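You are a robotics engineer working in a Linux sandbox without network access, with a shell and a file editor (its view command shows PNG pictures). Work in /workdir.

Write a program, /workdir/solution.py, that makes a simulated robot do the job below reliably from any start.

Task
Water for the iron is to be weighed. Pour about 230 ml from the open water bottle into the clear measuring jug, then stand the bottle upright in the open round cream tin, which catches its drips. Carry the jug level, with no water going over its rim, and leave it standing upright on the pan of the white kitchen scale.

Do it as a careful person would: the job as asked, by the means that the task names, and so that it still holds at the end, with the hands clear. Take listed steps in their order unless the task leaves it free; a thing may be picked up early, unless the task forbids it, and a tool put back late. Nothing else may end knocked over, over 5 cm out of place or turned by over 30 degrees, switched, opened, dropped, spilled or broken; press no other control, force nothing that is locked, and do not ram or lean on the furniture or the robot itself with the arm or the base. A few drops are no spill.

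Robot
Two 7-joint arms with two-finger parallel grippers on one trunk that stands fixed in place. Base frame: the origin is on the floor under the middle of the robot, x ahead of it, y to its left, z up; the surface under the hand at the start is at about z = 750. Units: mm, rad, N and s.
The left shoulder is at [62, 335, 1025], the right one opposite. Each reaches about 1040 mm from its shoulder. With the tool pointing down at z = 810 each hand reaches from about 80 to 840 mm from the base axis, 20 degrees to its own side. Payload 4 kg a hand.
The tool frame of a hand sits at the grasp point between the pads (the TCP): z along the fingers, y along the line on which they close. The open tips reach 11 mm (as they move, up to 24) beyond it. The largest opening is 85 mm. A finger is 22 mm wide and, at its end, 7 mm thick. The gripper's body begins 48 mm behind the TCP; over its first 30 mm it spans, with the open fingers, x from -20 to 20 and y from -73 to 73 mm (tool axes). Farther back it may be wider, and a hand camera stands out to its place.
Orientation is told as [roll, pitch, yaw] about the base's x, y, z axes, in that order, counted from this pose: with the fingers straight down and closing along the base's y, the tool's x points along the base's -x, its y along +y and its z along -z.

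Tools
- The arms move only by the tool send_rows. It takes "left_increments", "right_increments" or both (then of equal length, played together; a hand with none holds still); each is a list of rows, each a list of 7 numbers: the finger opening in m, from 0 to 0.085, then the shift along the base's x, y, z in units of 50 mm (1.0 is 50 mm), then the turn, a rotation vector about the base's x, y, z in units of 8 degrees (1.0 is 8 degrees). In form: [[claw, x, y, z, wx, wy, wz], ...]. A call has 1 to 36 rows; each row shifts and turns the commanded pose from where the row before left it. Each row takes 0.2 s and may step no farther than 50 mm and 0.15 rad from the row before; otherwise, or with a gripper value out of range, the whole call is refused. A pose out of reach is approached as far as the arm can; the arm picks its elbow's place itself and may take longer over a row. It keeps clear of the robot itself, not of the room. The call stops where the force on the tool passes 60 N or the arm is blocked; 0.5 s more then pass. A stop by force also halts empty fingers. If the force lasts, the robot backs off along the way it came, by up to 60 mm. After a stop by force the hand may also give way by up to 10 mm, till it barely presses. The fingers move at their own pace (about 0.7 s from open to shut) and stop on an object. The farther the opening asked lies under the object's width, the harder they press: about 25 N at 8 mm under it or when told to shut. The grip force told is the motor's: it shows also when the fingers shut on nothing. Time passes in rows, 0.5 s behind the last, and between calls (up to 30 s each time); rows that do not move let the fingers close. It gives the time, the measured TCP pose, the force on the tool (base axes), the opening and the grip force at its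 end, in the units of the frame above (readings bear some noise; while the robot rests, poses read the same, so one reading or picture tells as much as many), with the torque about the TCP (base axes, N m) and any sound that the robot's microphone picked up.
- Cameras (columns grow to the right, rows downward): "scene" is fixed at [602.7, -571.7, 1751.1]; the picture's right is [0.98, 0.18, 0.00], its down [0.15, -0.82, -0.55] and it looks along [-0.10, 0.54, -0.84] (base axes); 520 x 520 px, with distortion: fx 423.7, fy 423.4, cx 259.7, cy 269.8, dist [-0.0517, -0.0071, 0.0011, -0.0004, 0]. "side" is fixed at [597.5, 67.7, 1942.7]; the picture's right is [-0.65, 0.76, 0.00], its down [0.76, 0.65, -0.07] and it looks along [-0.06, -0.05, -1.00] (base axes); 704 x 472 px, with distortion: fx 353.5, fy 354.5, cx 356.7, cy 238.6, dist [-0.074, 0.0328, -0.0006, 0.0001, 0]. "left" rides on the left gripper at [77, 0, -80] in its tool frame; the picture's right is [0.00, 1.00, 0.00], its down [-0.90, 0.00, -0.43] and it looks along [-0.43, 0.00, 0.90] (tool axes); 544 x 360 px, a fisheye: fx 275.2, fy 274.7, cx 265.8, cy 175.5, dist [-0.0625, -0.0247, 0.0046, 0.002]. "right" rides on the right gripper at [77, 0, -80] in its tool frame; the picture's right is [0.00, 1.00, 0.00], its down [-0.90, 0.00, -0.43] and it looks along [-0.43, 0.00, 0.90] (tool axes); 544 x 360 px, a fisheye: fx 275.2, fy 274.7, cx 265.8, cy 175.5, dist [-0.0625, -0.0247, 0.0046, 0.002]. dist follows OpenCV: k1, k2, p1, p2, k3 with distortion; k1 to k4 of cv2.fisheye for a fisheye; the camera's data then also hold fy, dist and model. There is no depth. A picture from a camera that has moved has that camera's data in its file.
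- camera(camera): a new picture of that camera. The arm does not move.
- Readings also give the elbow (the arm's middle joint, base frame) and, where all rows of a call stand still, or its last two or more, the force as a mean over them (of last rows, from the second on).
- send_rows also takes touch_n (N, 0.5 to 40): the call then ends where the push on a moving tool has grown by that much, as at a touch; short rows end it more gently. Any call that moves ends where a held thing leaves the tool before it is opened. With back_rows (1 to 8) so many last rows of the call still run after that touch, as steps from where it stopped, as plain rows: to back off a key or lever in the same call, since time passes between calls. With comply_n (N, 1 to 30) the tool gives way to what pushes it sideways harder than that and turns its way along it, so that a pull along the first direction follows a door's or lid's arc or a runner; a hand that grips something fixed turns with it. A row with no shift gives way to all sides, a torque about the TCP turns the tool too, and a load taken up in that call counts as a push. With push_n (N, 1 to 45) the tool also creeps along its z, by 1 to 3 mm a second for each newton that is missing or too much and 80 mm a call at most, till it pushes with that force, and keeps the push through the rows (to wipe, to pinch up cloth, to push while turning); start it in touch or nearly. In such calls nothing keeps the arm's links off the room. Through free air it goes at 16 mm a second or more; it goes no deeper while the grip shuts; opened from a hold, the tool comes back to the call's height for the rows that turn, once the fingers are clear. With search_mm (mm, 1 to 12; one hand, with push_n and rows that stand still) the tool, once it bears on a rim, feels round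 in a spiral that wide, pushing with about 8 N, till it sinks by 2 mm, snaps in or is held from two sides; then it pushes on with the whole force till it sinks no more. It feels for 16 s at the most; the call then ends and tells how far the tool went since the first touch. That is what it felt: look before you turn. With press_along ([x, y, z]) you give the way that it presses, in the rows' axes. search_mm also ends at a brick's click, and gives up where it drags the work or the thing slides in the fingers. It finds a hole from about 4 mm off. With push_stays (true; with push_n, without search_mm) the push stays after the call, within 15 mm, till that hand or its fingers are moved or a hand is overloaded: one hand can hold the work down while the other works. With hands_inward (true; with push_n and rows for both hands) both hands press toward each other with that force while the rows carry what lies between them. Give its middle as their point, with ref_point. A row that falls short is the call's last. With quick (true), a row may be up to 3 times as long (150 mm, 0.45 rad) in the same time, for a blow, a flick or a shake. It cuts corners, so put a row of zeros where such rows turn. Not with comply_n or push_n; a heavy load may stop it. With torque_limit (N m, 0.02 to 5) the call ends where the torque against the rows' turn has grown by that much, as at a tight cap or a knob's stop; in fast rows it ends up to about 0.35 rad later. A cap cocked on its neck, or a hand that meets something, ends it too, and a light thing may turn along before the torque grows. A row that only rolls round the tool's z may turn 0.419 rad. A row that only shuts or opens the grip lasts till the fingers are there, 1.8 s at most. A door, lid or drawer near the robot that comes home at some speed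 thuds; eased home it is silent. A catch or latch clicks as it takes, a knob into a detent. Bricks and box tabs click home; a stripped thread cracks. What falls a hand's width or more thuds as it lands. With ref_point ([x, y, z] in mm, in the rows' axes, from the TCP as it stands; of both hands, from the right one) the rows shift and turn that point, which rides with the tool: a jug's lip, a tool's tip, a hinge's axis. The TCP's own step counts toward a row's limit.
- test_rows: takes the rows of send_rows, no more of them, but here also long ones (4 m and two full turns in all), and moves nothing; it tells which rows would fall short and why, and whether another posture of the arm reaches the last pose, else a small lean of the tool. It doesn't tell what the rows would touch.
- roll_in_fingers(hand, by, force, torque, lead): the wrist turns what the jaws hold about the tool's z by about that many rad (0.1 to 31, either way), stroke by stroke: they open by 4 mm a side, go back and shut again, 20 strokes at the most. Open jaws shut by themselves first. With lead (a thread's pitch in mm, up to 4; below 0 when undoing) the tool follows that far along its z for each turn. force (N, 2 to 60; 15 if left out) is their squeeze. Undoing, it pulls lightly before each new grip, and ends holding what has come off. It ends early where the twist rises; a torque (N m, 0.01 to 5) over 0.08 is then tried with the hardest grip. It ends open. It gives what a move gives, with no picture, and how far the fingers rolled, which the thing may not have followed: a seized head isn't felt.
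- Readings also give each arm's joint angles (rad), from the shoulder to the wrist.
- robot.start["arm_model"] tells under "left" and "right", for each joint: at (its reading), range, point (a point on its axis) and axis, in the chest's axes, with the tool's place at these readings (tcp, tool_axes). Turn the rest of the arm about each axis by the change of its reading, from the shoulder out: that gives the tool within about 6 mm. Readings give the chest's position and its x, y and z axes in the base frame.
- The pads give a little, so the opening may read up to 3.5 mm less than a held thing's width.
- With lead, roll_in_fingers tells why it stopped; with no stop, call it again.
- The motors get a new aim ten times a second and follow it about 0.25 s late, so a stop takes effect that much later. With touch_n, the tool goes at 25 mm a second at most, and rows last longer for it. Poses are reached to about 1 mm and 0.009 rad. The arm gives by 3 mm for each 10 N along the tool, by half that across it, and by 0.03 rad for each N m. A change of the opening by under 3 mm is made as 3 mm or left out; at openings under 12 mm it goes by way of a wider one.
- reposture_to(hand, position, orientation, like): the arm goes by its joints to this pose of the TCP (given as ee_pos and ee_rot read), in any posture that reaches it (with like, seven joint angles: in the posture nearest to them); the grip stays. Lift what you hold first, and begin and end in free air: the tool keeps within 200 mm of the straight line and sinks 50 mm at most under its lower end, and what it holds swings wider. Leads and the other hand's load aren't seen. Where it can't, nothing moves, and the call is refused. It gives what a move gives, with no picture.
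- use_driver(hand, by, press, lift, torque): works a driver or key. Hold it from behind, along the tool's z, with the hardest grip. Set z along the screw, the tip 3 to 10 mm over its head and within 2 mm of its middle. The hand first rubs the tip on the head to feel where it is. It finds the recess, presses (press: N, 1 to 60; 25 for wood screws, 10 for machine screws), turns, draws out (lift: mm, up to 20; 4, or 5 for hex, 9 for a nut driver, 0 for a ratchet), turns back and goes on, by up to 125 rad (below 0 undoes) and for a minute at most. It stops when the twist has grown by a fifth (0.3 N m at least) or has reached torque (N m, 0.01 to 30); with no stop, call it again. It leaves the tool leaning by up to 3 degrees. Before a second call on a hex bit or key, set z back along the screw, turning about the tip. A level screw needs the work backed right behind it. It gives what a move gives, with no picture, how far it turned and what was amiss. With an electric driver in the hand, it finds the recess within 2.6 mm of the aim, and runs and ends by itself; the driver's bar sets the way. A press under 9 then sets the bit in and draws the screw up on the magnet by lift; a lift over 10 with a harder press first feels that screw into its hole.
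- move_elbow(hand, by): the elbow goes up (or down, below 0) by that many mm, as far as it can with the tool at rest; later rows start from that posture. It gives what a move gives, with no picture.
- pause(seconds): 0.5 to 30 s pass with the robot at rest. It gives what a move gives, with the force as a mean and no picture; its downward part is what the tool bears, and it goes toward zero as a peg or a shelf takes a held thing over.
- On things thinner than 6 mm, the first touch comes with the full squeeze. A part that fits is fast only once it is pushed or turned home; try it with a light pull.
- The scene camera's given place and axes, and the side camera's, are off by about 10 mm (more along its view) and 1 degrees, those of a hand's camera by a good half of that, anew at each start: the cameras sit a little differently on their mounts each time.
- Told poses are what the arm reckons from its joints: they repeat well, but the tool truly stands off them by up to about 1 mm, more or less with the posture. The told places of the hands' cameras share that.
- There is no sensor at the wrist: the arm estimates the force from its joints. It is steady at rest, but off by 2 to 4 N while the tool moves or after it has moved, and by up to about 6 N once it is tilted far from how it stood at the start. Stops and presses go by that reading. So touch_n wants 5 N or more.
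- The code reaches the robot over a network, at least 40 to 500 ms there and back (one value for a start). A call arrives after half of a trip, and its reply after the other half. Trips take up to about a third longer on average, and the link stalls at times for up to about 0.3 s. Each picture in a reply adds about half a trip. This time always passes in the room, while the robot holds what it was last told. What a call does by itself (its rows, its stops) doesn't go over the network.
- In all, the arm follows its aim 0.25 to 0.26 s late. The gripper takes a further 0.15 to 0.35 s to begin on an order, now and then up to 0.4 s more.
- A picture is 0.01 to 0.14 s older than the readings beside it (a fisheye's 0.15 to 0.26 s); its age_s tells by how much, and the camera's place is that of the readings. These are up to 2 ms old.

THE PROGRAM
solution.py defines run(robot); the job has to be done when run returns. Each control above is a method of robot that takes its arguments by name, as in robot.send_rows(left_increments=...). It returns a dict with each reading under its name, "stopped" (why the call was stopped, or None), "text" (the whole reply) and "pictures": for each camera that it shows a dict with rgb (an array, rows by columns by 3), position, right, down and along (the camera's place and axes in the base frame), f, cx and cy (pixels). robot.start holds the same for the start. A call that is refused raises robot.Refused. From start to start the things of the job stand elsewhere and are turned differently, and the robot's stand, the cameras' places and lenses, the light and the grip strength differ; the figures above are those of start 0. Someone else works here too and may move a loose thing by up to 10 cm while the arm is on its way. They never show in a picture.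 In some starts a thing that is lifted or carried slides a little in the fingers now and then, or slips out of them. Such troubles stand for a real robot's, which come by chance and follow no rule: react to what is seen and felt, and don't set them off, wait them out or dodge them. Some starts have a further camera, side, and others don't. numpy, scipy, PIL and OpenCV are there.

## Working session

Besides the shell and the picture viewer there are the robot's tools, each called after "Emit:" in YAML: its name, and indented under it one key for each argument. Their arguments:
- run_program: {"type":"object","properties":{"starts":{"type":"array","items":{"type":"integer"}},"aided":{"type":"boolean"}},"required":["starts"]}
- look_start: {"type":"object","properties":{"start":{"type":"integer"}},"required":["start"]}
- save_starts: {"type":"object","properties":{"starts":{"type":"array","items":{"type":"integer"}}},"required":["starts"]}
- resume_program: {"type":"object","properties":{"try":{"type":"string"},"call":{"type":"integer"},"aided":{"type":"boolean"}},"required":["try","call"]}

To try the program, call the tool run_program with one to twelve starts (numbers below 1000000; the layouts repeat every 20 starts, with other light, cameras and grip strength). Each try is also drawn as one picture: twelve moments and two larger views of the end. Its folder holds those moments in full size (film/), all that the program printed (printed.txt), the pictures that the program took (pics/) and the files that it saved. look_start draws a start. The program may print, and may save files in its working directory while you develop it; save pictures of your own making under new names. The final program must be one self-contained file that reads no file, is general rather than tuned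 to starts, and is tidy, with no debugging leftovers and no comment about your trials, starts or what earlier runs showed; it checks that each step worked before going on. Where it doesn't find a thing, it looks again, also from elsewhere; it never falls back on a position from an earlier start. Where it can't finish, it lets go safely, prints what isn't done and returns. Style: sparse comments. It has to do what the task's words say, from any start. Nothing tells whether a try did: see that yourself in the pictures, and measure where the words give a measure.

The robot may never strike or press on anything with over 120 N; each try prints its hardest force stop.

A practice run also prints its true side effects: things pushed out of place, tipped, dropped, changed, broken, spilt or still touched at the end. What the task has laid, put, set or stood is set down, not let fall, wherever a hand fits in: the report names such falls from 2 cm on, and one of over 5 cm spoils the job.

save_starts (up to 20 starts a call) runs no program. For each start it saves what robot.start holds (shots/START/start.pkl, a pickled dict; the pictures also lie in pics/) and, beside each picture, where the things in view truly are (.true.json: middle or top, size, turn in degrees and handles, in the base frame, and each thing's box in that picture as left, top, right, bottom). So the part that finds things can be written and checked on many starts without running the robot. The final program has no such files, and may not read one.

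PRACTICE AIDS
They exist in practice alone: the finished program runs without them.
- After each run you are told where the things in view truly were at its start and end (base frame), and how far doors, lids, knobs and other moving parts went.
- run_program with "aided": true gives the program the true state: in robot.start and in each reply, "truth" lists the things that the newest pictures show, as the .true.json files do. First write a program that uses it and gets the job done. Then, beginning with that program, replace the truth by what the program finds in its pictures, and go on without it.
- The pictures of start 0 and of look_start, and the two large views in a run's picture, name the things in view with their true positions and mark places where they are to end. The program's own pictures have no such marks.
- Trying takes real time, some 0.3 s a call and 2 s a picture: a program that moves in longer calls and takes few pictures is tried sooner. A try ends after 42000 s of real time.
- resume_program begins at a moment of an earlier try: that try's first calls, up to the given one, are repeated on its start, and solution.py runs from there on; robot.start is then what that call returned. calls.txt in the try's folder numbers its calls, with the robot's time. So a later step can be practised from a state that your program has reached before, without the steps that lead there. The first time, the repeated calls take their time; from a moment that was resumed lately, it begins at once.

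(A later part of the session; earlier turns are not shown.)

```bash
cd /workdir/dev; cat build.sh; wc -l src/*; cat src/60_job.py
```

```text
#!/bin/bash
cd /workdir/dev
if [ "$1" = final ]; then cat src/*.py > ../solution.py; else cat src/*.py devhook.py $1 > ../solution.py; fi
python3 -m py_compile ../solution.py && wc -l ../solution.py
  137 src/10_geo.py
  182 src/20_view.py
  229 src/30_things.py
   88 src/40_gauge.py
  113 src/50_rig.py
  150 src/55_room.py
  430 src/60_job.py
 1329 total


# The job

SURVEY = (('right', (420, -160), -10, 12, 380), ('left', (820, 130), 0, 38, 450), ('left', (520, 110), 50, 12, 400),
          ('left', (580, 40), 95, -30, 440), ('right', (540, -120), -90, 15, 390), ('right', (390, 80), -170, 8, 390),
          ('right', (420, 90), -250, 35, 430))
SECOND_SURVEY = (('right', (330, -60), -220, 20, 460), ('right', (560, -60), -160, 20, 460),
                 ('left', (700, 150), 100, -20, 480), ('left', (400, 160), 70, -10, 460))
TILTS = np.array([0, 15, 30, 45, 55, 65, 72, 79, 86, 93, 100.0])
LIP_HEIGHTS = np.array([245, 245, 240, 228, 212, 196, 186, 176, 168, 165, 165.0])
LIP_BACK = np.array([170, 140, 100, 55, 28, 20, 20, 20, 20, 20, 20.0])
ML_PER_DEGREE, TRICKLE = 21.0, 12.0
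PINCH_DEPTH = 32.0
OVER_TABLE, OVER_SCALE = 40.0, 64.0  # so low that a jug that slides down lands before it leaves the pinch


class Job:
    def __init__(self, robot):
        self.rig = Rig(robot)
        self.room = Room(self.rig)
        self.places, self.held = self.room.places, self.room.held
        self.shots = []
        self.tipped, self.poured_tilt, self.failed_yaws = None, 0.0, []
        self.onsets = []  # for each level reading, the tilt at which the flow would have begun
        JUG.water = 0.0

    def survey(self):
        rig = self.rig
        for hand, xy, yaw, tilt, distance in SECOND_SURVEY if self.shots else SURVEY:
            pose = viewpoint(at(xy, TABLE + 50), rad(yaw), rad(tilt), distance)
            if hand in dict(self.shots) or not rig.reposture(hand, pose):
                rig.travel(hand, pose)
            self.shots.append((hand, rig.look(hand)))
        rig.travel('right', REST['right'])
        rig.mounts = calibrate(self.shots) or {}
        if not rig.mounts and len(self.shots) == len(SURVEY):
            raise Trouble('the cameras do not agree')
        for thing in (JUG, BOTTLE, TIN, SCALE):
            place = thing.find([view for _, view in self.shots])
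            if place is None:
                raise Trouble(f'the {thing.name} is not to be seen')
            self.places[thing] = place

    def release(self, hand, distance):
        self.rig.grip(hand, OPEN)
        self.held[hand], self.room.load[hand] = None, np.empty((0, 4))
        self.rig.back_off(hand, distance)

    # The bottle in the left hand

    def bottle_grasp(self, yaw, back=0.0):
        R = sideways(yaw, DIP)
        return at(self.places[BOTTLE], TABLE + GRASP_HEIGHT + max(back - 70, 0) / 2) - back * R[:, 2], R

    def take_bottle(self):
        rig, room = self.rig, self.room
        gaps = {yaw: room.gap('left', [self.bottle_grasp(yaw, back) for back in range(0, 151, 15)], [BOTTLE])
                for yaw in rad(np.arange(-130, 1, 7))}
        yaws = [yaw for yaw in gaps if gaps[yaw] > 6]
        yaws.sort(key=lambda yaw: 20 * abs(yaw - rad(-88)) - min(gaps[yaw], 35))
        yaw = room.choose('left', yaws, lambda yaw: (self.bottle_grasp(yaw, 150), [self.bottle_grasp(yaw)]))
        if yaw is None:
            raise Trouble('there is no room to take the bottle')
        room.go('left', self.bottle_grasp(yaw, 150))
        room.confirm(BOTTLE, [rig.look('left')])
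        rig.through('left', [self.bottle_grasp(yaw, 70)], 25, ease=True)
        room.confirm(BOTTLE, [rig.look('left')])
        rig.through('left', [self.bottle_grasp(yaw, 55), self.bottle_grasp(yaw)], 14)
        rig.grip('left', BOTTLE_GRIP)
        ring = ring_in_hand(rig.look('left'), rig.pose('left'))
        offset = RING_OFFSET if ring is None else ring - HELD_RING
        if norm(offset - RING_OFFSET) > 15 or not rig.holds('left') or rig.width('left') > 66:
            raise Trouble('the bottle is not between the fingers', BOTTLE)
        self.held['left'], self.ring_offset = BOTTLE, offset
        self.note_ring(HELD_RING)
        rig.shift('left', 25 * UP, 8, True)
        self.check_bottle(10)

    def note_ring(self, ring):
        self.ring = ring
        self.dip = np.clip(np.arctan2(-ring[2], ring[0]), DIP - rad(2), DIP + rad(12))
        self.axis = sideways(0, self.dip).T @ UP
        self.foot = (ring @ self.axis - RING_HEIGHT) * self.axis
        self.room.load['left'] = np.array([[*(self.foot + h * self.axis), r] for h, r in
                                           ((20, 32), (55, 32), (90, 32), (125, 32), (155, 26), (180, 18), (200, 16))])

    def check_bottle(self, most=16.0):
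        """Follow the bottle if it slides in the fingers, by `most` at the most."""
        ring = ring_in_hand(self.rig.look('left'), self.rig.pose('left'))
        if not self.rig.holds('left'):
            raise Trouble('the bottle has slipped out of the hand')
        if ring is not None and norm(ring - self.ring_offset - self.ring) > 3.5:
            self.note_ring(ring - self.ring_offset)
        if norm(self.foot) > GRASP_HEIGHT + most:
            raise Trouble('the bottle is sliding out of the hand', BOTTLE)

    def bottle_at(self, xy, height, yaw):
        """The tool pose that has the bottle upright with its foot `height` over the table."""
        R = sideways(yaw, self.dip)
        return at(xy, TABLE + height) - R @ self.foot, R

    # Pouring

    def pouring(self, yaw):
        """The tool pose as a function of the bottle's tilt, and how much higher than usual it is."""
        forward, upright, jug = heading(yaw), sideways(yaw, self.dip), self.places[JUG].copy()
        mouthward = np.cross(forward, UP)

        def pose(tilt, lift):
            Q = rot(forward * rad(tilt))
            lip = Q @ (upright @ (self.foot + BOTTLE_HEIGHT * self.axis) + 12 * mouthward)
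            height, back = np.interp(tilt, TILTS, LIP_HEIGHTS) + lift, np.interp(tilt, TILTS, LIP_BACK)
            return at(jug, TABLE + height) - back * mouthward - lip, Q @ upright

        def clear(tilt, lift):
            return self.room.gap('left', [pose(tilt + d, lift) for d in (-4, 0, 4)], other_hand=False) > 8

        lifts = [next((lift for lift in range(0, 120, 3) if clear(tilt, lift)), 120) for tilt in TILTS]
        return lambda tilt: pose(tilt, np.interp(tilt, TILTS, lifts)), np.mean(lifts[6:]) + 0.2 * max(lifts)

    def gauge_poses(self, tipped, yaw):
        """Poses that give the right hand a low view of the jug, clear of the left hand's path."""
        room, path = self.room, self.room.balls('left', map(tipped, TILTS))
        poses = [(at(self.places[JUG], TABLE + 130) - 140 * heading(a), downward(a, rad(32)))
                 for a in yaw + rad(200 + np.array([0, -15, 15, 22, -30, -45]))]
        return [pose for pose in poses if room.gap('right', [pose], other_hand=False) > 20
                and gap_between(room.balls('right', [pose]), path) > 20]

    def plan_pour(self):
        """A way to pour that the left arm can take, and from where the right hand can watch it."""
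        options = [(*self.pouring(yaw), yaw) for yaw in rad(np.arange(-135, -59, 5))]
        options = [option for option in options if self.rig.arms['left'].stretch(option[0](80)) > 300]
        options.sort(key=lambda o: o[1] + 35 * abs(o[2] - rad(-100)) + 200 * self.failed_yaws.count(o[2]))
        for most in (98, 93):
            for tipped, _, yaw in options:
                poses = self.gauge_poses(tipped, yaw)
                if poses and self.room.can_go('left', tipped(0), [tipped(tilt) for tilt in np.linspace(10, most, 10)]):
                    return tipped, yaw, most, poses
        raise Trouble('the jug is out of reach for pouring')

    def take_positions(self):
        """Bring the upright bottle beside the jug and the right hand to its lookout; returns the utmost tilt."""
        self.tipped, yaw, most, poses = self.plan_pour()
        self.failed_yaws.append(yaw)
        self.room.go('left', self.tipped(0))
        pose = self.room.choose('right', poses, lambda pose: (pose,))
        if pose is None:
            raise Trouble('there is no room to watch the jug')
        self.room.go('right', pose)
        self.failed_yaws.pop()
        return most

    def tilt(self):
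        return np.degrees(np.arccos(min((self.rig.pose('left')[1] @ self.axis)[2], 1)))

    def tip(self, tilt, step):
        tilts = np.linspace(self.tilt(), tilt, int(abs(tilt - self.tilt()) / step) + 2)[1:]
        self.rig.follow('left', between(self.rig.pose('left'), self.tipped(tilts[0]), 8, 0.08)
                        + [self.tipped(t) for t in tilts[1:]])

    def measure(self, gauge):
        """Read the level once the flow has died down; near the mark, several times for the ripples."""
        for seconds in (5, 4, 1.2, 0.9):
            self.rig.wait(seconds)
            water = gauge.read(self.rig.look('right'))
            if water is not None:
                self.onsets.append(self.poured_tilt - water / ML_PER_DEGREE)
            if self.onsets:
                JUG.water = ML_PER_DEGREE * (self.poured_tilt - np.median(self.onsets[-3:]))
            if JUG.water < TARGET_ML - 40:
                break

    def pour(self):
        rig, room = self.rig, self.room
        if not self.held['left']:
            self.take_bottle()
        room.watch('right', JUG)
        room.confirm(JUG, [rig.look('right')])
        most = self.take_positions()
        self.check_bottle()
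        self.tip(50, 2.5)
        self.check_bottle()
        gauge = Gauge(rig.look('right'), self.places[JUG], self.poured_tilt == 0)
        self.tip(68, 1.5)
        gauge.check(rig.look('right'), True)
        if self.poured_tilt > 0:
            self.measure(gauge)
        self.poured_tilt = max(self.poured_tilt, 77)
        while JUG.water < TARGET_ML - 10:
            if self.poured_tilt >= (most - 0.5 if self.onsets else 88.5):
                raise Trouble(f'only about {JUG.water:.0f} ml are seen in the jug')
            self.check_bottle()
            step = np.clip((TARGET_ML - TRICKLE - JUG.water) / ML_PER_DEGREE, 0.15, 3)
            self.tip(min(self.poured_tilt + step, most), 0.4)
            self.poured_tilt = max(self.tilt(), self.poured_tilt + 0.1)
            self.measure(gauge)
        self.tip(0, 3)

    # The bottle into the tin

    def stand_bottle(self):
        rig, room = self.rig, self.room
        if not self.held['left'] and not self.bottle_in_tin():
            room.floor[BOTTLE] = 0.0
            self.take_bottle()
        if self.held['left']:
            room.watch('right', TIN)
            room.confirm(TIN, [rig.look('right')])
            self.check_bottle()
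            xy, yaw = self.tin_spot()
            room.go('left', self.bottle_at(xy, TIN_HEIGHT + 35, yaw))
            self.check_bottle(np.inf)
            room.confirm(TIN, [rig.look('right')])
            rig.through('left', [self.bottle_at(xy, TIN_HEIGHT + 15, yaw)], 10)
            if rig.lower('left', self.bottle_at(xy, TIN_FLOOR, yaw)[0][2]) > 25:
                rig.through('left', [self.bottle_at(xy, TIN_HEIGHT + 35, yaw)], 10)
                raise Trouble('the bottle does not go into the tin', TIN)
            self.places[BOTTLE], room.floor[BOTTLE] = xy, TIN_FLOOR
            self.release('left', 130)
        views = [rig.look('left'), rig.look('right')]
        room.confirm(TIN, views, 100)
        room.confirm(BOTTLE, views, 40)
        if not self.bottle_in_tin():
            raise Trouble('the bottle is not in the tin')
        room.rest('left')

    def bottle_in_tin(self):
        return norm((self.places[BOTTLE] - self.places[TIN])[:2]) < TIN_RADIUS - 20

    def tin_spot(self):
        """A reachable place in the tin, a little toward the hand, and the hand's yaw there."""
        tin = at(self.places[TIN], 0)
        yaws = bearing(tin - self.rig.arms['left'].points[1]) + rad(np.array([0, -20, 20, -40]))
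        spots = [(tin - nearer * heading(yaw), yaw) for nearer in (12, 35, 50) for yaw in yaws]
        spot = self.room.choose('left', spots, lambda s: (self.bottle_at(s[0], TIN_HEIGHT + 35, s[1]),
                                                          [self.bottle_at(s[0], 0, s[1])]))
        if spot is None:
            raise Trouble('the tin is out of reach')
        return spot

    # The jug onto the scale

    def jug_foot(self):
        return at(self.places[JUG], TABLE + self.room.floor[JUG])

    def pan(self):
        return at(self.places[SCALE] + PAN_OFFSET * heading(self.places[SCALE][2]), TABLE + SCALE_HEIGHT)

    def jug_grasp(self, angle, turn, back=0.0):
        """Fingers astride the jug's wall, at this angle from its handle."""
        angle += self.places[JUG][2]
        taper = np.arctan2(JUG_RIM - JUG_BASE, JUG_HEIGHT)
        R = rot(np.cross(UP, heading(angle)) * taper) @ downward(angle + turn)
        height = JUG_HEIGHT - PINCH_DEPTH
        return self.jug_foot() + height * UP + (jug_radius(height) - 1) * heading(angle) - back * R[:, 2], R

    def take_jug(self):
        rig, room = self.rig, self.room
        carry = self.pan() - self.jug_foot()

        def effort(grasp):
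            return norm(rotvec(self.jug_grasp(*grasp)[1] @ rig.pose('right')[1].T)) + 2 * abs(abs(grasp[0]) - np.pi / 2)

        def way(grasp):
            p, R = self.jug_grasp(*grasp)
            shifts = (0, OVER_TABLE * UP, at(carry, OVER_SCALE), carry, carry + 150 * UP)
            return self.jug_grasp(*grasp, 150), [(p + shift, R) for shift in shifts]

        grasps = [(angle, turn) for angle in rad([90, -90, 70, -70, 108, -108]) for turn in rad([90, -90])]
        grasps = [grasp for grasp in grasps if room.gap('right', [self.jug_grasp(*grasp)], [JUG]) > 10]
        grasp = room.choose('right', sorted(grasps, key=effort), way)
        if grasp is None:
            raise Trouble('the jug is out of reach')
        room.go('right', self.jug_grasp(*grasp, 150))
        room.confirm(JUG, [rig.look('right')])
        rig.through('right', [self.jug_grasp(*grasp, 70)], 25, ease=True)
        room.confirm(JUG, [rig.look('right')])
        rig.through('right', [self.jug_grasp(*grasp)], 14)
        rig.grip('right', 0)
        if not 2 < rig.width('right') < 10:
            raise Trouble('the jug is not between the fingers', JUG)
        self.held['right'], self.jug_offset = JUG, rig.pose('right')[0] - self.jug_foot()

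    def off_scale(self, xy):
        """How far a point lies outside the scale's outline; below zero, inside it."""
        offset = at(xy - self.places[SCALE], 0) @ rot(UP * self.places[SCALE][2])
        return (np.abs(offset[:2]) - SCALE_HALF_SIZE).max()

    def carry_jug(self, xy, height, step, **guard):
        rig = self.rig
        goal = at(xy, TABLE + height) + self.jug_offset, rig.pose('right')[1]
        stopped = rig.play('right', between(rig.pose('right'), goal, step, 0.1, ease=not guard), **guard)
        if not rig.holds('right'):
            raise Trouble('the jug has slipped out of the hand')
        if stopped or not rig.is_at('right', goal, 8):
            raise Trouble('the jug is held up on its way', JUG)

    def bring_jug(self):
        """Lift the jug, carry it low over the table, and raise it just before the scale."""
        way = np.linspace(self.jug_foot(), self.pan(), 60)
        over_table = [xy for xy in way if self.off_scale(xy) > JUG_RIM + 8]
        if len(over_table) > 3:
            self.carry_jug(way[0], OVER_TABLE, 8)
            self.carry_jug(over_table[-1], OVER_TABLE, 15, touch_n=7)
        self.carry_jug(self.rig.pose('right')[0] - self.jug_offset, OVER_SCALE, 8)

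    def note_jug(self):
        """Take the jug to be standing under the right hand."""
        self.places[JUG] = at(self.rig.pose('right')[0] - self.jug_offset, self.places[JUG][2])
        self.room.floor[JUG] = SCALE_HEIGHT if self.off_scale(self.places[JUG]) < 0 else 0.0

    def put_jug_down(self):
        """Stand the jug where it hangs or, if that is on the scale's edge, where it was taken."""
        if not self.held['right']:
            return
        if -25 < self.off_scale(self.rig.pose('right')[0] - self.jug_offset) < JUG_BASE + 5:
            self.carry_jug(self.places[JUG], OVER_SCALE, 20)
        self.note_jug()
        self.rig.lower('right', self.jug_foot()[2] + self.jug_offset[2])
        self.release('right', 170)

    def jug_on_pan(self):
        return self.room.floor[JUG] > 0 and norm((self.jug_foot() - self.pan())[:2]) < 18

    def weigh(self):
        rig, room = self.rig, self.room
        if not self.held['right'] and not self.jug_on_pan():
            room.watch('right', SCALE)
            room.confirm(SCALE, [rig.look('right')])
            self.take_jug()
            self.bring_jug()
        if self.held['right']:
            for within in (120, 12):
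                pan = self.pan()
                self.carry_jug(pan, OVER_SCALE, 20)
                room.confirm(SCALE, [rig.look('right')], within)
                if norm(self.pan() - pan) < 7:
                    break
            self.put_jug_down()
        view = rig.look('right')
        room.confirm(JUG, [view])
        room.confirm(SCALE, [view])
        if not self.jug_on_pan():
            raise Trouble('the jug is not on the pan')
        rig.shift('right', 60 * UP)

    # When something goes wrong

    def persist(self, step):
        trouble = None
        for _ in range(10):
            try:
                if trouble is not None:
                    self.recover(getattr(trouble, 'lost', None))
                return step()
            except (Trouble, self.rig.robot.Refused) as new:
                trouble = new
        raise trouble

    def recover(self, lost):
        """Right the bottle, clear the empty hands, and find what is lost."""
        rig, room = self.rig, self.room
        if self.held['left'] and self.rig.holds('left') and self.tipped and self.tilt() > 16:
            self.tip(0, 3)
        for hand, thing in self.held.items():
            if thing and not self.rig.holds(hand):
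                lost = thing
                p, R = rig.pose(hand)
                if thing is JUG:
                    self.note_jug()
                else:
                    self.places[BOTTLE] = at(p + R @ self.foot, 0)
                self.release(hand, 120)
            elif not thing and rig.pose(hand)[0][2] < TABLE + 200:
                self.release(hand, 100)
            if not self.held[hand] and rig.pose(hand)[0][2] < TABLE + 200:
                rig.shift(hand, (TABLE + 210 - rig.pose(hand)[0][2]) * UP)
        if lost is BOTTLE:
            self.put_bottle_back()
        if lost is JUG:
            self.put_jug_down()
        if lost:
            room.search(lost)

    def let_go(self):
        """Stand down whatever is still held, and take the hands away."""
        for action in (lambda: self.recover(None), self.put_bottle_back, self.put_jug_down,
                       lambda: self.room.rest('left'), lambda: self.room.rest('right')):
            try:
                action()
            except (Trouble, self.rig.robot.Refused) as trouble:
                print(f'While letting go: {trouble}.')

    def put_bottle_back(self):
        rig, room = self.rig, self.room
        if not self.held['left']:
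            return
        p, R = rig.pose('left')
        foot, yaw = p + R @ self.foot, bearing(R[:, 2])
        if norm((foot - self.places[BOTTLE])[:2]) < 30:
            xy = at(foot, 0)
            rig.through('left', [self.bottle_at(xy, foot[2] - TABLE, yaw)], 10, 0.05)
        else:
            spots = [(self.places[BOTTLE] + shift, yaw + turn) for shift in ([0, 0, 0], [0, -90, 0], [90, -90, 0])
                     for turn in rad([0, -40, 40, -80])]
            spots = [(xy, yaw) for xy, yaw in spots if room.gap('left', [self.bottle_at(xy, 40, yaw)]) > 8]
            spot = room.choose('left', spots, lambda s: (self.bottle_at(s[0], 40, s[1]),
                                                         [self.bottle_at(s[0], 0, s[1])]))
            if spot is None:
                raise Trouble('there is no place for the bottle, so it stays in the hand')
            xy, yaw = spot
            room.go('left', self.bottle_at(xy, 40, yaw))
        rig.lower('left', self.bottle_at(xy, 0, yaw)[0][2])
        self.places[BOTTLE] = xy
        self.release('left', 130)


def run(robot):
    job = Job(robot)
    steps = [('finding the things', job.survey), ('pouring the water', job.pour),
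             ('standing the bottle in the tin', job.stand_bottle), ('putting the jug on the scale', job.weigh)]
    for i, (_, step) in enumerate(steps):
        try:
            job.persist(step)
        except (Trouble, robot.Refused) as trouble:
            job.let_go()
            print(f'Stopped: {trouble}. Not done: ' + '; '.join(words for words, _ in steps[i:]) + '.')
            return
    print(f'Done, with about {JUG.water:.0f} ml in the jug.')
```

```bash
cd /workdir/dev; cat src/50_rig.py src/55_room.py
```

```text
# Robot

class Rig:
    """The robot's calls in terms of poses (TCP place, tool axes), with its newest readings."""

    def __init__(self, robot):
        self.robot = robot
        self.state = dict(robot.start)
        self.arms = {hand: Arm(robot.start, hand) for hand in ('left', 'right')}
        self.opening = {'left': OPEN, 'right': OPEN}
        self.mounts = {}

    def call(self, control, **arguments):
        reply = getattr(self.robot, control)(**arguments)
        self.state.update(reply)
        return reply

    def pose(self, hand):
        R = Rotation.from_euler('xyz', self.state[hand + '_ee_rot']).as_matrix() @ POINT_DOWN
        return np.array(self.state[hand + '_ee_pos'], float), R

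    def width(self, hand):
        return self.state[hand + '_grip_width']

    def holds(self, hand):
        return self.width(hand) > 1.5 and self.state[hand + '_grip_force'] > 4

    def look(self, camera):
        return View(self.call('camera', camera=camera)['pictures'][camera], self.mounts.get(camera))

    def wait(self, seconds):
        self.call('pause', seconds=float(max(seconds, 0.5)))

    def rows(self, hand, poses):
        rows, (p, R) = [], self.pose(hand)
        for q, S in poses:
            row = np.r_[self.opening[hand] / 1000, (q - p) / 50, rotvec(S @ R.T) / rad(8)]
            rows.append([float(v) for v in row])
            p, R = q, S
        return rows

    def is_at(self, hand, pose, mm=5.0):
        p, R = self.pose(hand)
        return norm(p - pose[0]) < mm and norm(rotvec(R @ pose[1].T)) < mm / 150

    def reaches(self, hand, poses):
        """Whether the arm can run through these poses from where it stands."""
        try:
            reply = self.robot.test_rows(**{hand + '_increments': self.rows(hand, poses)})
        except self.robot.Refused:
            return False
        return 'every row is in reach' in reply['text']

    def play(self, hand, poses, **options):
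        """Run through the poses; returns why the arm stopped early, if it did."""
        rows = self.rows(hand, poses)
        for i in range(0, len(rows), 36):
            stopped = self.call('send_rows', **{hand + '_increments': rows[i:i + 36]}, **options)['stopped']
            if stopped:
                return stopped
        return None

    def through(self, hand, corners, step=40.0, turn=0.13, ease=False):
        legs = zip([self.pose(hand)] + corners, corners)
        self.follow(hand, [pose for a, b in legs for pose in between(a, b, step, turn, ease)])

    def follow(self, hand, poses):
        stopped = self.play(hand, poses)
        if stopped or not self.is_at(hand, poses[-1], 8):
            raise Trouble(f'the {hand} hand stopped short ({stopped or "out of reach"})')

    def shift(self, hand, by, step=30.0, ease=False):
        p, R = self.pose(hand)
        self.through(hand, [(p + by, R)], step, ease=ease)

    def back_off(self, hand, distance):
        self.shift(hand, -distance * self.pose(hand)[1][:, 2], 25, True)

    def lower(self, hand, height):
        """Let a held thing down until it stands, which should be with the TCP at `height`."""
        for _ in range(8):
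            p, R = self.pose(hand)
            levels = [*np.arange(p[2] - 5, height + 12, -5), *np.arange(min(p[2] - 2, height + 12), height - 7, -2)]
            stopped = self.play(hand, [(at(p, z), R) for z in levels], touch_n=5.5)
            reached = self.pose(hand)[0][2]
            if not stopped or reached < height + 3 or p[2] - reached < 3:
                break
        if stopped:
            self.play(hand, [(at(p, reached - 1), R), (at(p, reached - 2), R)])
        return reached - height

    def grip(self, hand, opening):
        self.opening[hand] = float(np.clip(opening, 0, OPEN))
        self.play(hand, [self.pose(hand)] * 4)

    def reposture(self, hand, pose):
        q = self.arms[hand].posture(pose, np.array(self.state[hand + '_joint angles']))
        if q is None:
            return False
        angles = Rotation.from_matrix(pose[1] @ POINT_DOWN).as_euler('xyz')
        try:
            self.call('reposture_to', hand=hand, position=pose[0].tolist(), orientation=angles.tolist(),
                      like=q.tolist())
        except self.robot.Refused:
            return False
        return self.is_at(hand, pose)

    def travel(self, hand, pose):
        """Bring an empty hand to a pose; both ends have to be high over the table."""
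        if self.reaches(hand, [pose]):
            self.play(hand, between(self.pose(hand), pose, 40, 0.13))
        return self.is_at(hand, pose) or self.reposture(hand, pose)


# Keeping clear of things

REST = {'left': (np.array([520.0, 380, 1150]), downward(rad(90), rad(-30))),
        'right': (np.array([430.0, -230, 1130]), downward(rad(130), rad(8)))}


def hand_balls(opening):
    """Balls [x, y, z, radius] in tool axes that enclose a hand, its camera and its wrist."""
    w = opening / 2
    half = [(0, w + 6, 8, 12), (0, w + 6, -10, 12), (0, w + 6, -28, 12), (0, w + 12, -48, 22), (0, w + 12, -70, 22),
            (-45, 14, -100, 15), (-45, 14, -120, 15), (60, 20, -165, 28)]
    middle = [(85, 0, -92, 22), (0, 0, -110, 42)] + [(0, 0, z, 48) for z in (-160, -210, -260, -310)]
    return np.vstack([half, np.multiply(half, [1, -1, 1, 1]), middle])


def posed(balls, poses):
    return np.vstack([np.c_[p + balls[:, :3] @ R.T, balls[:, 3]] for p, R in poses])


def gap_between(balls, others):
    return (norm(balls[:, None, :3] - others[:, :3], axis=-1) - balls[:, 3:] - others[:, 3]).min()


class Room:
    """Where the things are, and moves that keep clear of them."""

    def __init__(self, rig):
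        self.rig = rig
        self.places = {}
        self.floor = {JUG: 0.0, BOTTLE: 0.0, TIN: 0.0, SCALE: 0.0}
        self.held = {'left': None, 'right': None}
        self.load = {'left': np.empty((0, 4)), 'right': np.empty((0, 4))}

    def balls(self, hand, poses):
        return posed(np.vstack([hand_balls(self.rig.opening[hand]), self.load[hand]]), poses)

    def gap(self, hand, poses, ignore=(), other_hand=True):
        """The least distance of a hand and its load from everything else."""
        balls = self.balls(hand, poses)
        x, y, z, r = balls.T
        gaps = [z - r - TABLE - 12, np.hypot(np.maximum(x - 165, 0), np.maximum(z - 900, 0)) - r]
        for thing, place in self.places.items():
            if thing not in ignore and thing not in self.held.values():
                for offset, radius, height in thing.posts:
                    centre = place + offset * heading(place[2])
                    aside = np.hypot(x - centre[0], y - centre[1]) - radius
                    above = z - TABLE - self.floor[thing] - height
                    gaps.append(np.hypot(np.maximum(aside, 0), np.maximum(above, 0)) - r)
        gap = np.min(gaps)
        if other_hand:
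            other = 'left' if hand == 'right' else 'right'
            gap = min(gap, gap_between(balls, self.balls(other, [self.rig.pose(other)])))
        return gap

    def route(self, hand, goal):
        """The lowest clear way to a pose, as its corners; None if there is none."""
        start = self.rig.pose(hand)
        margin = min(25, self.gap(hand, [start]) - 1, self.gap(hand, [goal]) - 1)
        top = max(start[0][2], goal[0][2])
        ways = [[goal]] + [[(at(start[0], top + rise), start[1]), (at(goal[0], top + rise), goal[1]), goal]
                           for rise in range(0, 241, 30)]
        for corners in ways:
            poses = [pose for a, b in zip([start] + corners, corners) for pose in between(a, b, 12, 0.06)]
            if self.gap(hand, poses) >= margin:
                return corners
        return None

    def can_go(self, hand, goal, onward=()):
        corners = self.route(hand, goal)
        return corners is not None and self.rig.reaches(hand, corners + list(onward))

    def choose(self, hand, options, way):
        """The first option whose way (goal, onward poses) the arm can take, if need be from a fresh posture."""
        for fresh in (False, True):
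            if fresh and (self.held[hand] or not self.rest(hand)):
                break
            for option in options:
                if self.can_go(hand, *way(option)):
                    return option
        return None

    def go(self, hand, goal):
        corners = self.route(hand, goal)
        if corners is None:
            raise Trouble(f'the {hand} hand has no clear way')
        pace = (40, 0.13, False) if self.held[hand] is None else (24, 0.09, True)
        self.rig.through(hand, corners, *pace)

    def rest(self, hand):
        """Bring an empty hand high up on its own side, in a roomy posture."""
        p, R = self.rig.pose(hand)
        if p[2] < REST[hand][0][2]:
            self.rig.play(hand, between((p, R), (at(p, REST[hand][0][2]), R), 40, 0.13))
        return self.rig.pose(hand)[0][2] > TABLE + 300 and self.rig.reposture(hand, REST[hand])

    # Looking

    def vantages(self, hand, thing):
        """Clear poses from which the hand's camera sees the thing, the nearest first."""
        p, R = self.rig.pose(hand)
        target = at(self.places[thing], TABLE + 80)
        far = np.clip((norm((target - self.rig.arms[hand].points[1])[:2]) - 600) / 300, 0, 1)
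        tilt, distance = rad(30 + 20 * far), 400 + 140 * far
        poses = [viewpoint(target, yaw, side * tilt, distance)
                 for yaw in rad(np.arange(0, 360, 15)) for side in (1, -1)]
        poses = [pose for pose in poses
                 if pose[0][0] > 260 and self.gap(hand, [pose]) > 50 and self.rig.arms[hand].stretch(pose) < 730]
        return sorted(poses, key=lambda pose: norm(pose[0] - p) + 250 * norm(rotvec(pose[1] @ R.T)))

    def watch(self, hand, thing, seen_from=()):
        """Go where the thing can be seen, away from the places it was seen from."""
        poses = [(p, R) for p, R in self.vantages(hand, thing)
                 if all(norm(p + R @ CAMERA_IN_TOOL - place) > 130 for place in seen_from)]
        pose = self.choose(hand, poses[:10], lambda pose: (pose,)) if poses else None
        if pose is not None:
            self.go(hand, pose)
        return pose is not None

    def spot(self, thing, views, reach=140):
        """The thing's place in these views; its yaw is changed only where the views clearly ask for it."""
        views = [view.lowered(self.floor[thing]) for view in views]
        place = thing.find(views, self.places[thing], reach)
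        if place is None:
            return None
        unturned = climb(lambda x: thing.score(views, x), at(place, self.places[thing][2]), [1, 1, 0])
        same, turned = thing.score(views, np.array([unturned, place]))
        return unturned if same > 0.8 * turned else place

    def confirm(self, thing, views, within=12):
        """Make sure that new views show the thing about where it was, and refine its place."""
        place = self.spot(thing, views)
        if place is None or norm((place - self.places[thing])[:2]) > within:
            raise Trouble(f'the {thing.name} is not where it was', thing)
        self.places[thing] = at(place, self.places[thing][2])

    def search(self, thing):
        """Find a thing anew, from several sides, with the hands that are free."""
        views = []
        for hand in ('left', 'right') if thing in (BOTTLE, TIN) else ('right', 'left'):
            for _ in range(3):
                if self.held[hand] or not self.watch(hand, thing, [view.place for view in views]):
                    break
                views.append(self.rig.look(hand))
                place = self.spot(thing, views, 200) if len(views) > 1 else None
                if place is not None:
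                    self.places[thing] = place
                    return
        raise Trouble(f'the {thing.name} is not to be found standing', thing)
```

```bash
cd /workdir/dev; cat mock.py; cat t25.py; cat ed.py; cat fin.py
```

```text
"""Planning sweep with a mock robot: geometry exact, reach by wrist distance only."""
exec(open('/workdir/dev/tlib.py').read())
import collections
STARTS=[]
for d in sorted(glob.glob('/workdir/runs/01[2-4]*')):
    if os.path.exists(d+'/log.pkl'):
        L=pickle.load(open(d+'/log.pkl','rb')); T=truth(L,7); S=pickle.load(open(d+'/start.pkl','rb')); S.pop('pictures')
        if len(T)==4: STARTS.append((d[14:],T,S))
STARTS=list({n.split('start')[1]:(n,T,S) for n,T,S in STARTS}.values())
class Mock:
    class Refused(Exception): pass
    def __init__(s,S):
        s.start=dict(S); s.st=dict(S); s.arms={h:Arm(S,h) for h in('left','right')}
    def pose(s,h): return np.array(s.st[h+'_ee_pos'],float),Rotation.from_euler('xyz',s.st[h+'_ee_rot']).as_matrix()@POINT_DOWN
    def put(s,h,p): s.st[h+'_ee_pos']=p[0]; s.st[h+'_ee_rot']=Rotation.from_matrix(p[1]@POINT_DOWN).as_euler('xyz')
    def walk(s,a):
        h='left' if 'left_increments' in a else 'right'; p,R=s.pose(h); P=[]
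        for r in a[h+'_increments']:
            p=p+50*np.array(r[1:4]); R=rot(np.array(r[4:])*rad(8))@R; P.append((p,R))
        return h,P,(a[h+'_increments'] or [[.085]])[-1][0]
    def test_rows(s,**a):
        h,P,_=s.walk(a); return dict(text='every row is in reach' if all(230<s.arms[h].stretch(p)<745 for p in P) else 'no')
    def send_rows(s,**a):
        h,P,w=s.walk(a)
        if P: s.put(h,P[-1])
        s.st[h+'_grip_width']=85 if w>.08 else 56 if h=='left' else 4.5; s.st[h+'_grip_force']=0 if w>.08 else 18
        return dict(s.st,stopped=None)
    def reposture_to(s,hand,position,orientation,like): s.st[hand+'_ee_pos']=position; s.st[hand+'_ee_rot']=orientation; return dict(s.st,stopped=None)
    def pause(s,seconds): return dict(s.st)
Rig.look=lambda s,c:None
Room.confirm=lambda s,*a:None
Arm.posture=lambda s,p,n:n
def ring_in_hand(v,p): return None
class Gauge:
    def __init__(s,*a): pass
    def check(s,*a): pass
    def read(s,v): return (JOB.poured_tilt-78)*21
TR=[]
_ti=Trouble.__init__
def ti(s,w,lost=None): _ti(s,w,lost); TR.append(w)
Trouble.__init__=ti
_w=Room.watch
def w(s,h,t,*a):
    r=_w(s,h,t,*a)
    if not r: TR.append('nowatch '+t.name)
    return r
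Room.watch=w
Room.search=lambda s,t:None
def sample(rng):
    while True:
        n,T,S=STARTS[rng.integers(len(STARTS))]; T={k:v.copy() for k,v in T.items()}
        k=rng.choice(['jug','jug','bottle','tin','scale']); T[k]+=rng.uniform(20,100)*heading(rng.uniform(0,6.28))
        if rng.random()<.5: T['jug'][2]=rng.uniform(0,6.28)
        for v in T.values(): v[:2]+=rng.normal(0,1.5,2)
        edge=[t for n_,t,_ in STARTS if n_==n][0]['scale'][0]-125
        th=dict(jug=JUG,bottle=BOTTLE,tin=TIN,scale=SCALE); C={k:[(T[k]+o*heading(T[k][2]),r) for o,r,_ in th[k].posts] for k in T}
        if T['jug'][0]<edge+55 or T['scale'][0]<edge+90: continue
        if all(norm((p-q)[:2])>r+s_+10 for a in C for b in C if a<b for p,r in C[a] for q,s_ in C[b]): return n,{th[k]:v for k,v in T.items()},S
def trial(seed):
    global JOB
    n,T,S=sample(np.random.default_rng(seed)); m=Mock(S); m.put('right',REST['right']); m.put('left',viewpoint(at((580,40),800),rad(95),rad(-30),440)); m.start=dict(m.st)
    JOB=job=Job(m); job.places.update({k:v.copy() for k,v in T.items()}); TR.clear(); res='ok'
    for step in (job.pour,job.stand_bottle,job.weigh):
        try: job.persist(step)
        except Trouble as e: res='FAIL '+step.__name__; break
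    return res,list(dict.fromkeys(TR)),{k.name:np.round([*v[:2],np.degrees(wrap(v[2]))]).astype(int).tolist() for k,v in T.items()}
if __name__=='__main__':
    from multiprocessing import Pool
    a,b=map(int,sys.argv[1:3]); R=Pool(2).map(trial,range(a,b)); print(len(STARTS),collections.Counter((r[0],*r[1]) for r in R))
    for i,r in enumerate(R):
        if r[0]!='ok': print(a+i,r[0],r[1][-1],r[2])
exec(open('mock.py').read().split("if __name__")[0])
_ts=Job.tin_spot
def ts(self):
    try: return _ts(self)
    except Trouble:
        if len(TR)==1:
            rig,room=self.rig,self.room; tin=at(self.places[TIN],0); y=bearing(tin-rig.arms['left'].points[1])
            print('left',rig.pose('left')[0],'right',rig.pose('right')[0],rig.pose('right')[1][:,2]*10,'gap now',room.gap('left',[rig.pose('left')]))
            for n in (12,50):
                g=self.bottle_at(tin-n*heading(y),TIN_HEIGHT+35,y); c=room.route('left',g)
                print('  ',n,'gap %.0f'%room.gap('left',[g]),'stretch %.0f %.0f'%(rig.arms['left'].stretch(g),rig.arms['left'].stretch(self.bottle_at(tin-n*heading(y),0,y))),c and [(p[0][2].round(),round(rig.arms['left'].stretch(p))) for p in c])
        raise
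Job.tin_spot=ts
for s in (172,201,311,349): print(trial(s)[0])
def sub(path, old, new, count=1):
    p = '/workdir/dev/' + path; s = open(p).read()
    assert old in s, 'missing in %s: %s' % (path, old[:60])
    open(p, 'w').write(s.replace(old, new, count))
def tail(path, marker, new, until=None):
    p = '/workdir/dev/' + path; s = open(p).read(); a = s.index(marker)
    open(p, 'w').write(s[:a] + new + (s[s.index(until, a + 1):] if until else ''))
"""fin.py PREFIX...: for final-build runs, the last right picture and its display crop -> v/d.png"""
exec(open('/workdir/dev/tlib.py').read())
import json
ims=[];lab=[]
for pre in sys.argv[1:]:
  for d in sorted(glob.glob(f'/workdir/runs/{pre}*'),key=lambda d:(d.split('_start')[0],int(d.split('start')[-1]))):
    P=sorted(glob.glob(d+'/pics/*_right.png')); C=open(d+'/calls.txt').read().split('\n')
    print(os.path.basename(d),'pics',len(glob.glob(d+'/pics/*.png')),C[-2],'|',open(d+'/printed.txt').read().strip()[:200])
    pic=json.load(open(P[-1][:-4]+'.json')); pic['rgb']=cv2.imread(P[-1])[:,:,::-1]; v=View(pic)
    s=SCALE.find([v],np.array([360,-120,0.]),200)
    if s is None: im=np.zeros((90,200,3),np.uint8)
    else:
        u,w=np.meshgrid(np.arange(40,-40,-.4),np.arange(-68,-104,-.4))
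        im=v.sample(v.rgb,at(s,768)+w[...,None]*heading(s[2])+u[...,None]*heading(s[2]+np.pi/2))[:,:,::-1]
    ims.append(np.vstack([np.zeros((18,200,3),np.uint8),cv2.normalize(im.copy(),None,0,255,cv2.NORM_MINMAX),cv2.resize(pic['rgb'][:,:,::-1],(200,132),interpolation=cv2.INTER_AREA)])); lab.append(os.path.basename(d).replace('start',''))
mont(ims,min(6,len(ims)),'/workdir/v/d.png',1.0,lab)
final_v1 built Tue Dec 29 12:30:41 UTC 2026: low carry + touch guard
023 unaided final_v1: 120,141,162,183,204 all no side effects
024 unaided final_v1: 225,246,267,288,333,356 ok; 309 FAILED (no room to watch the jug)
```

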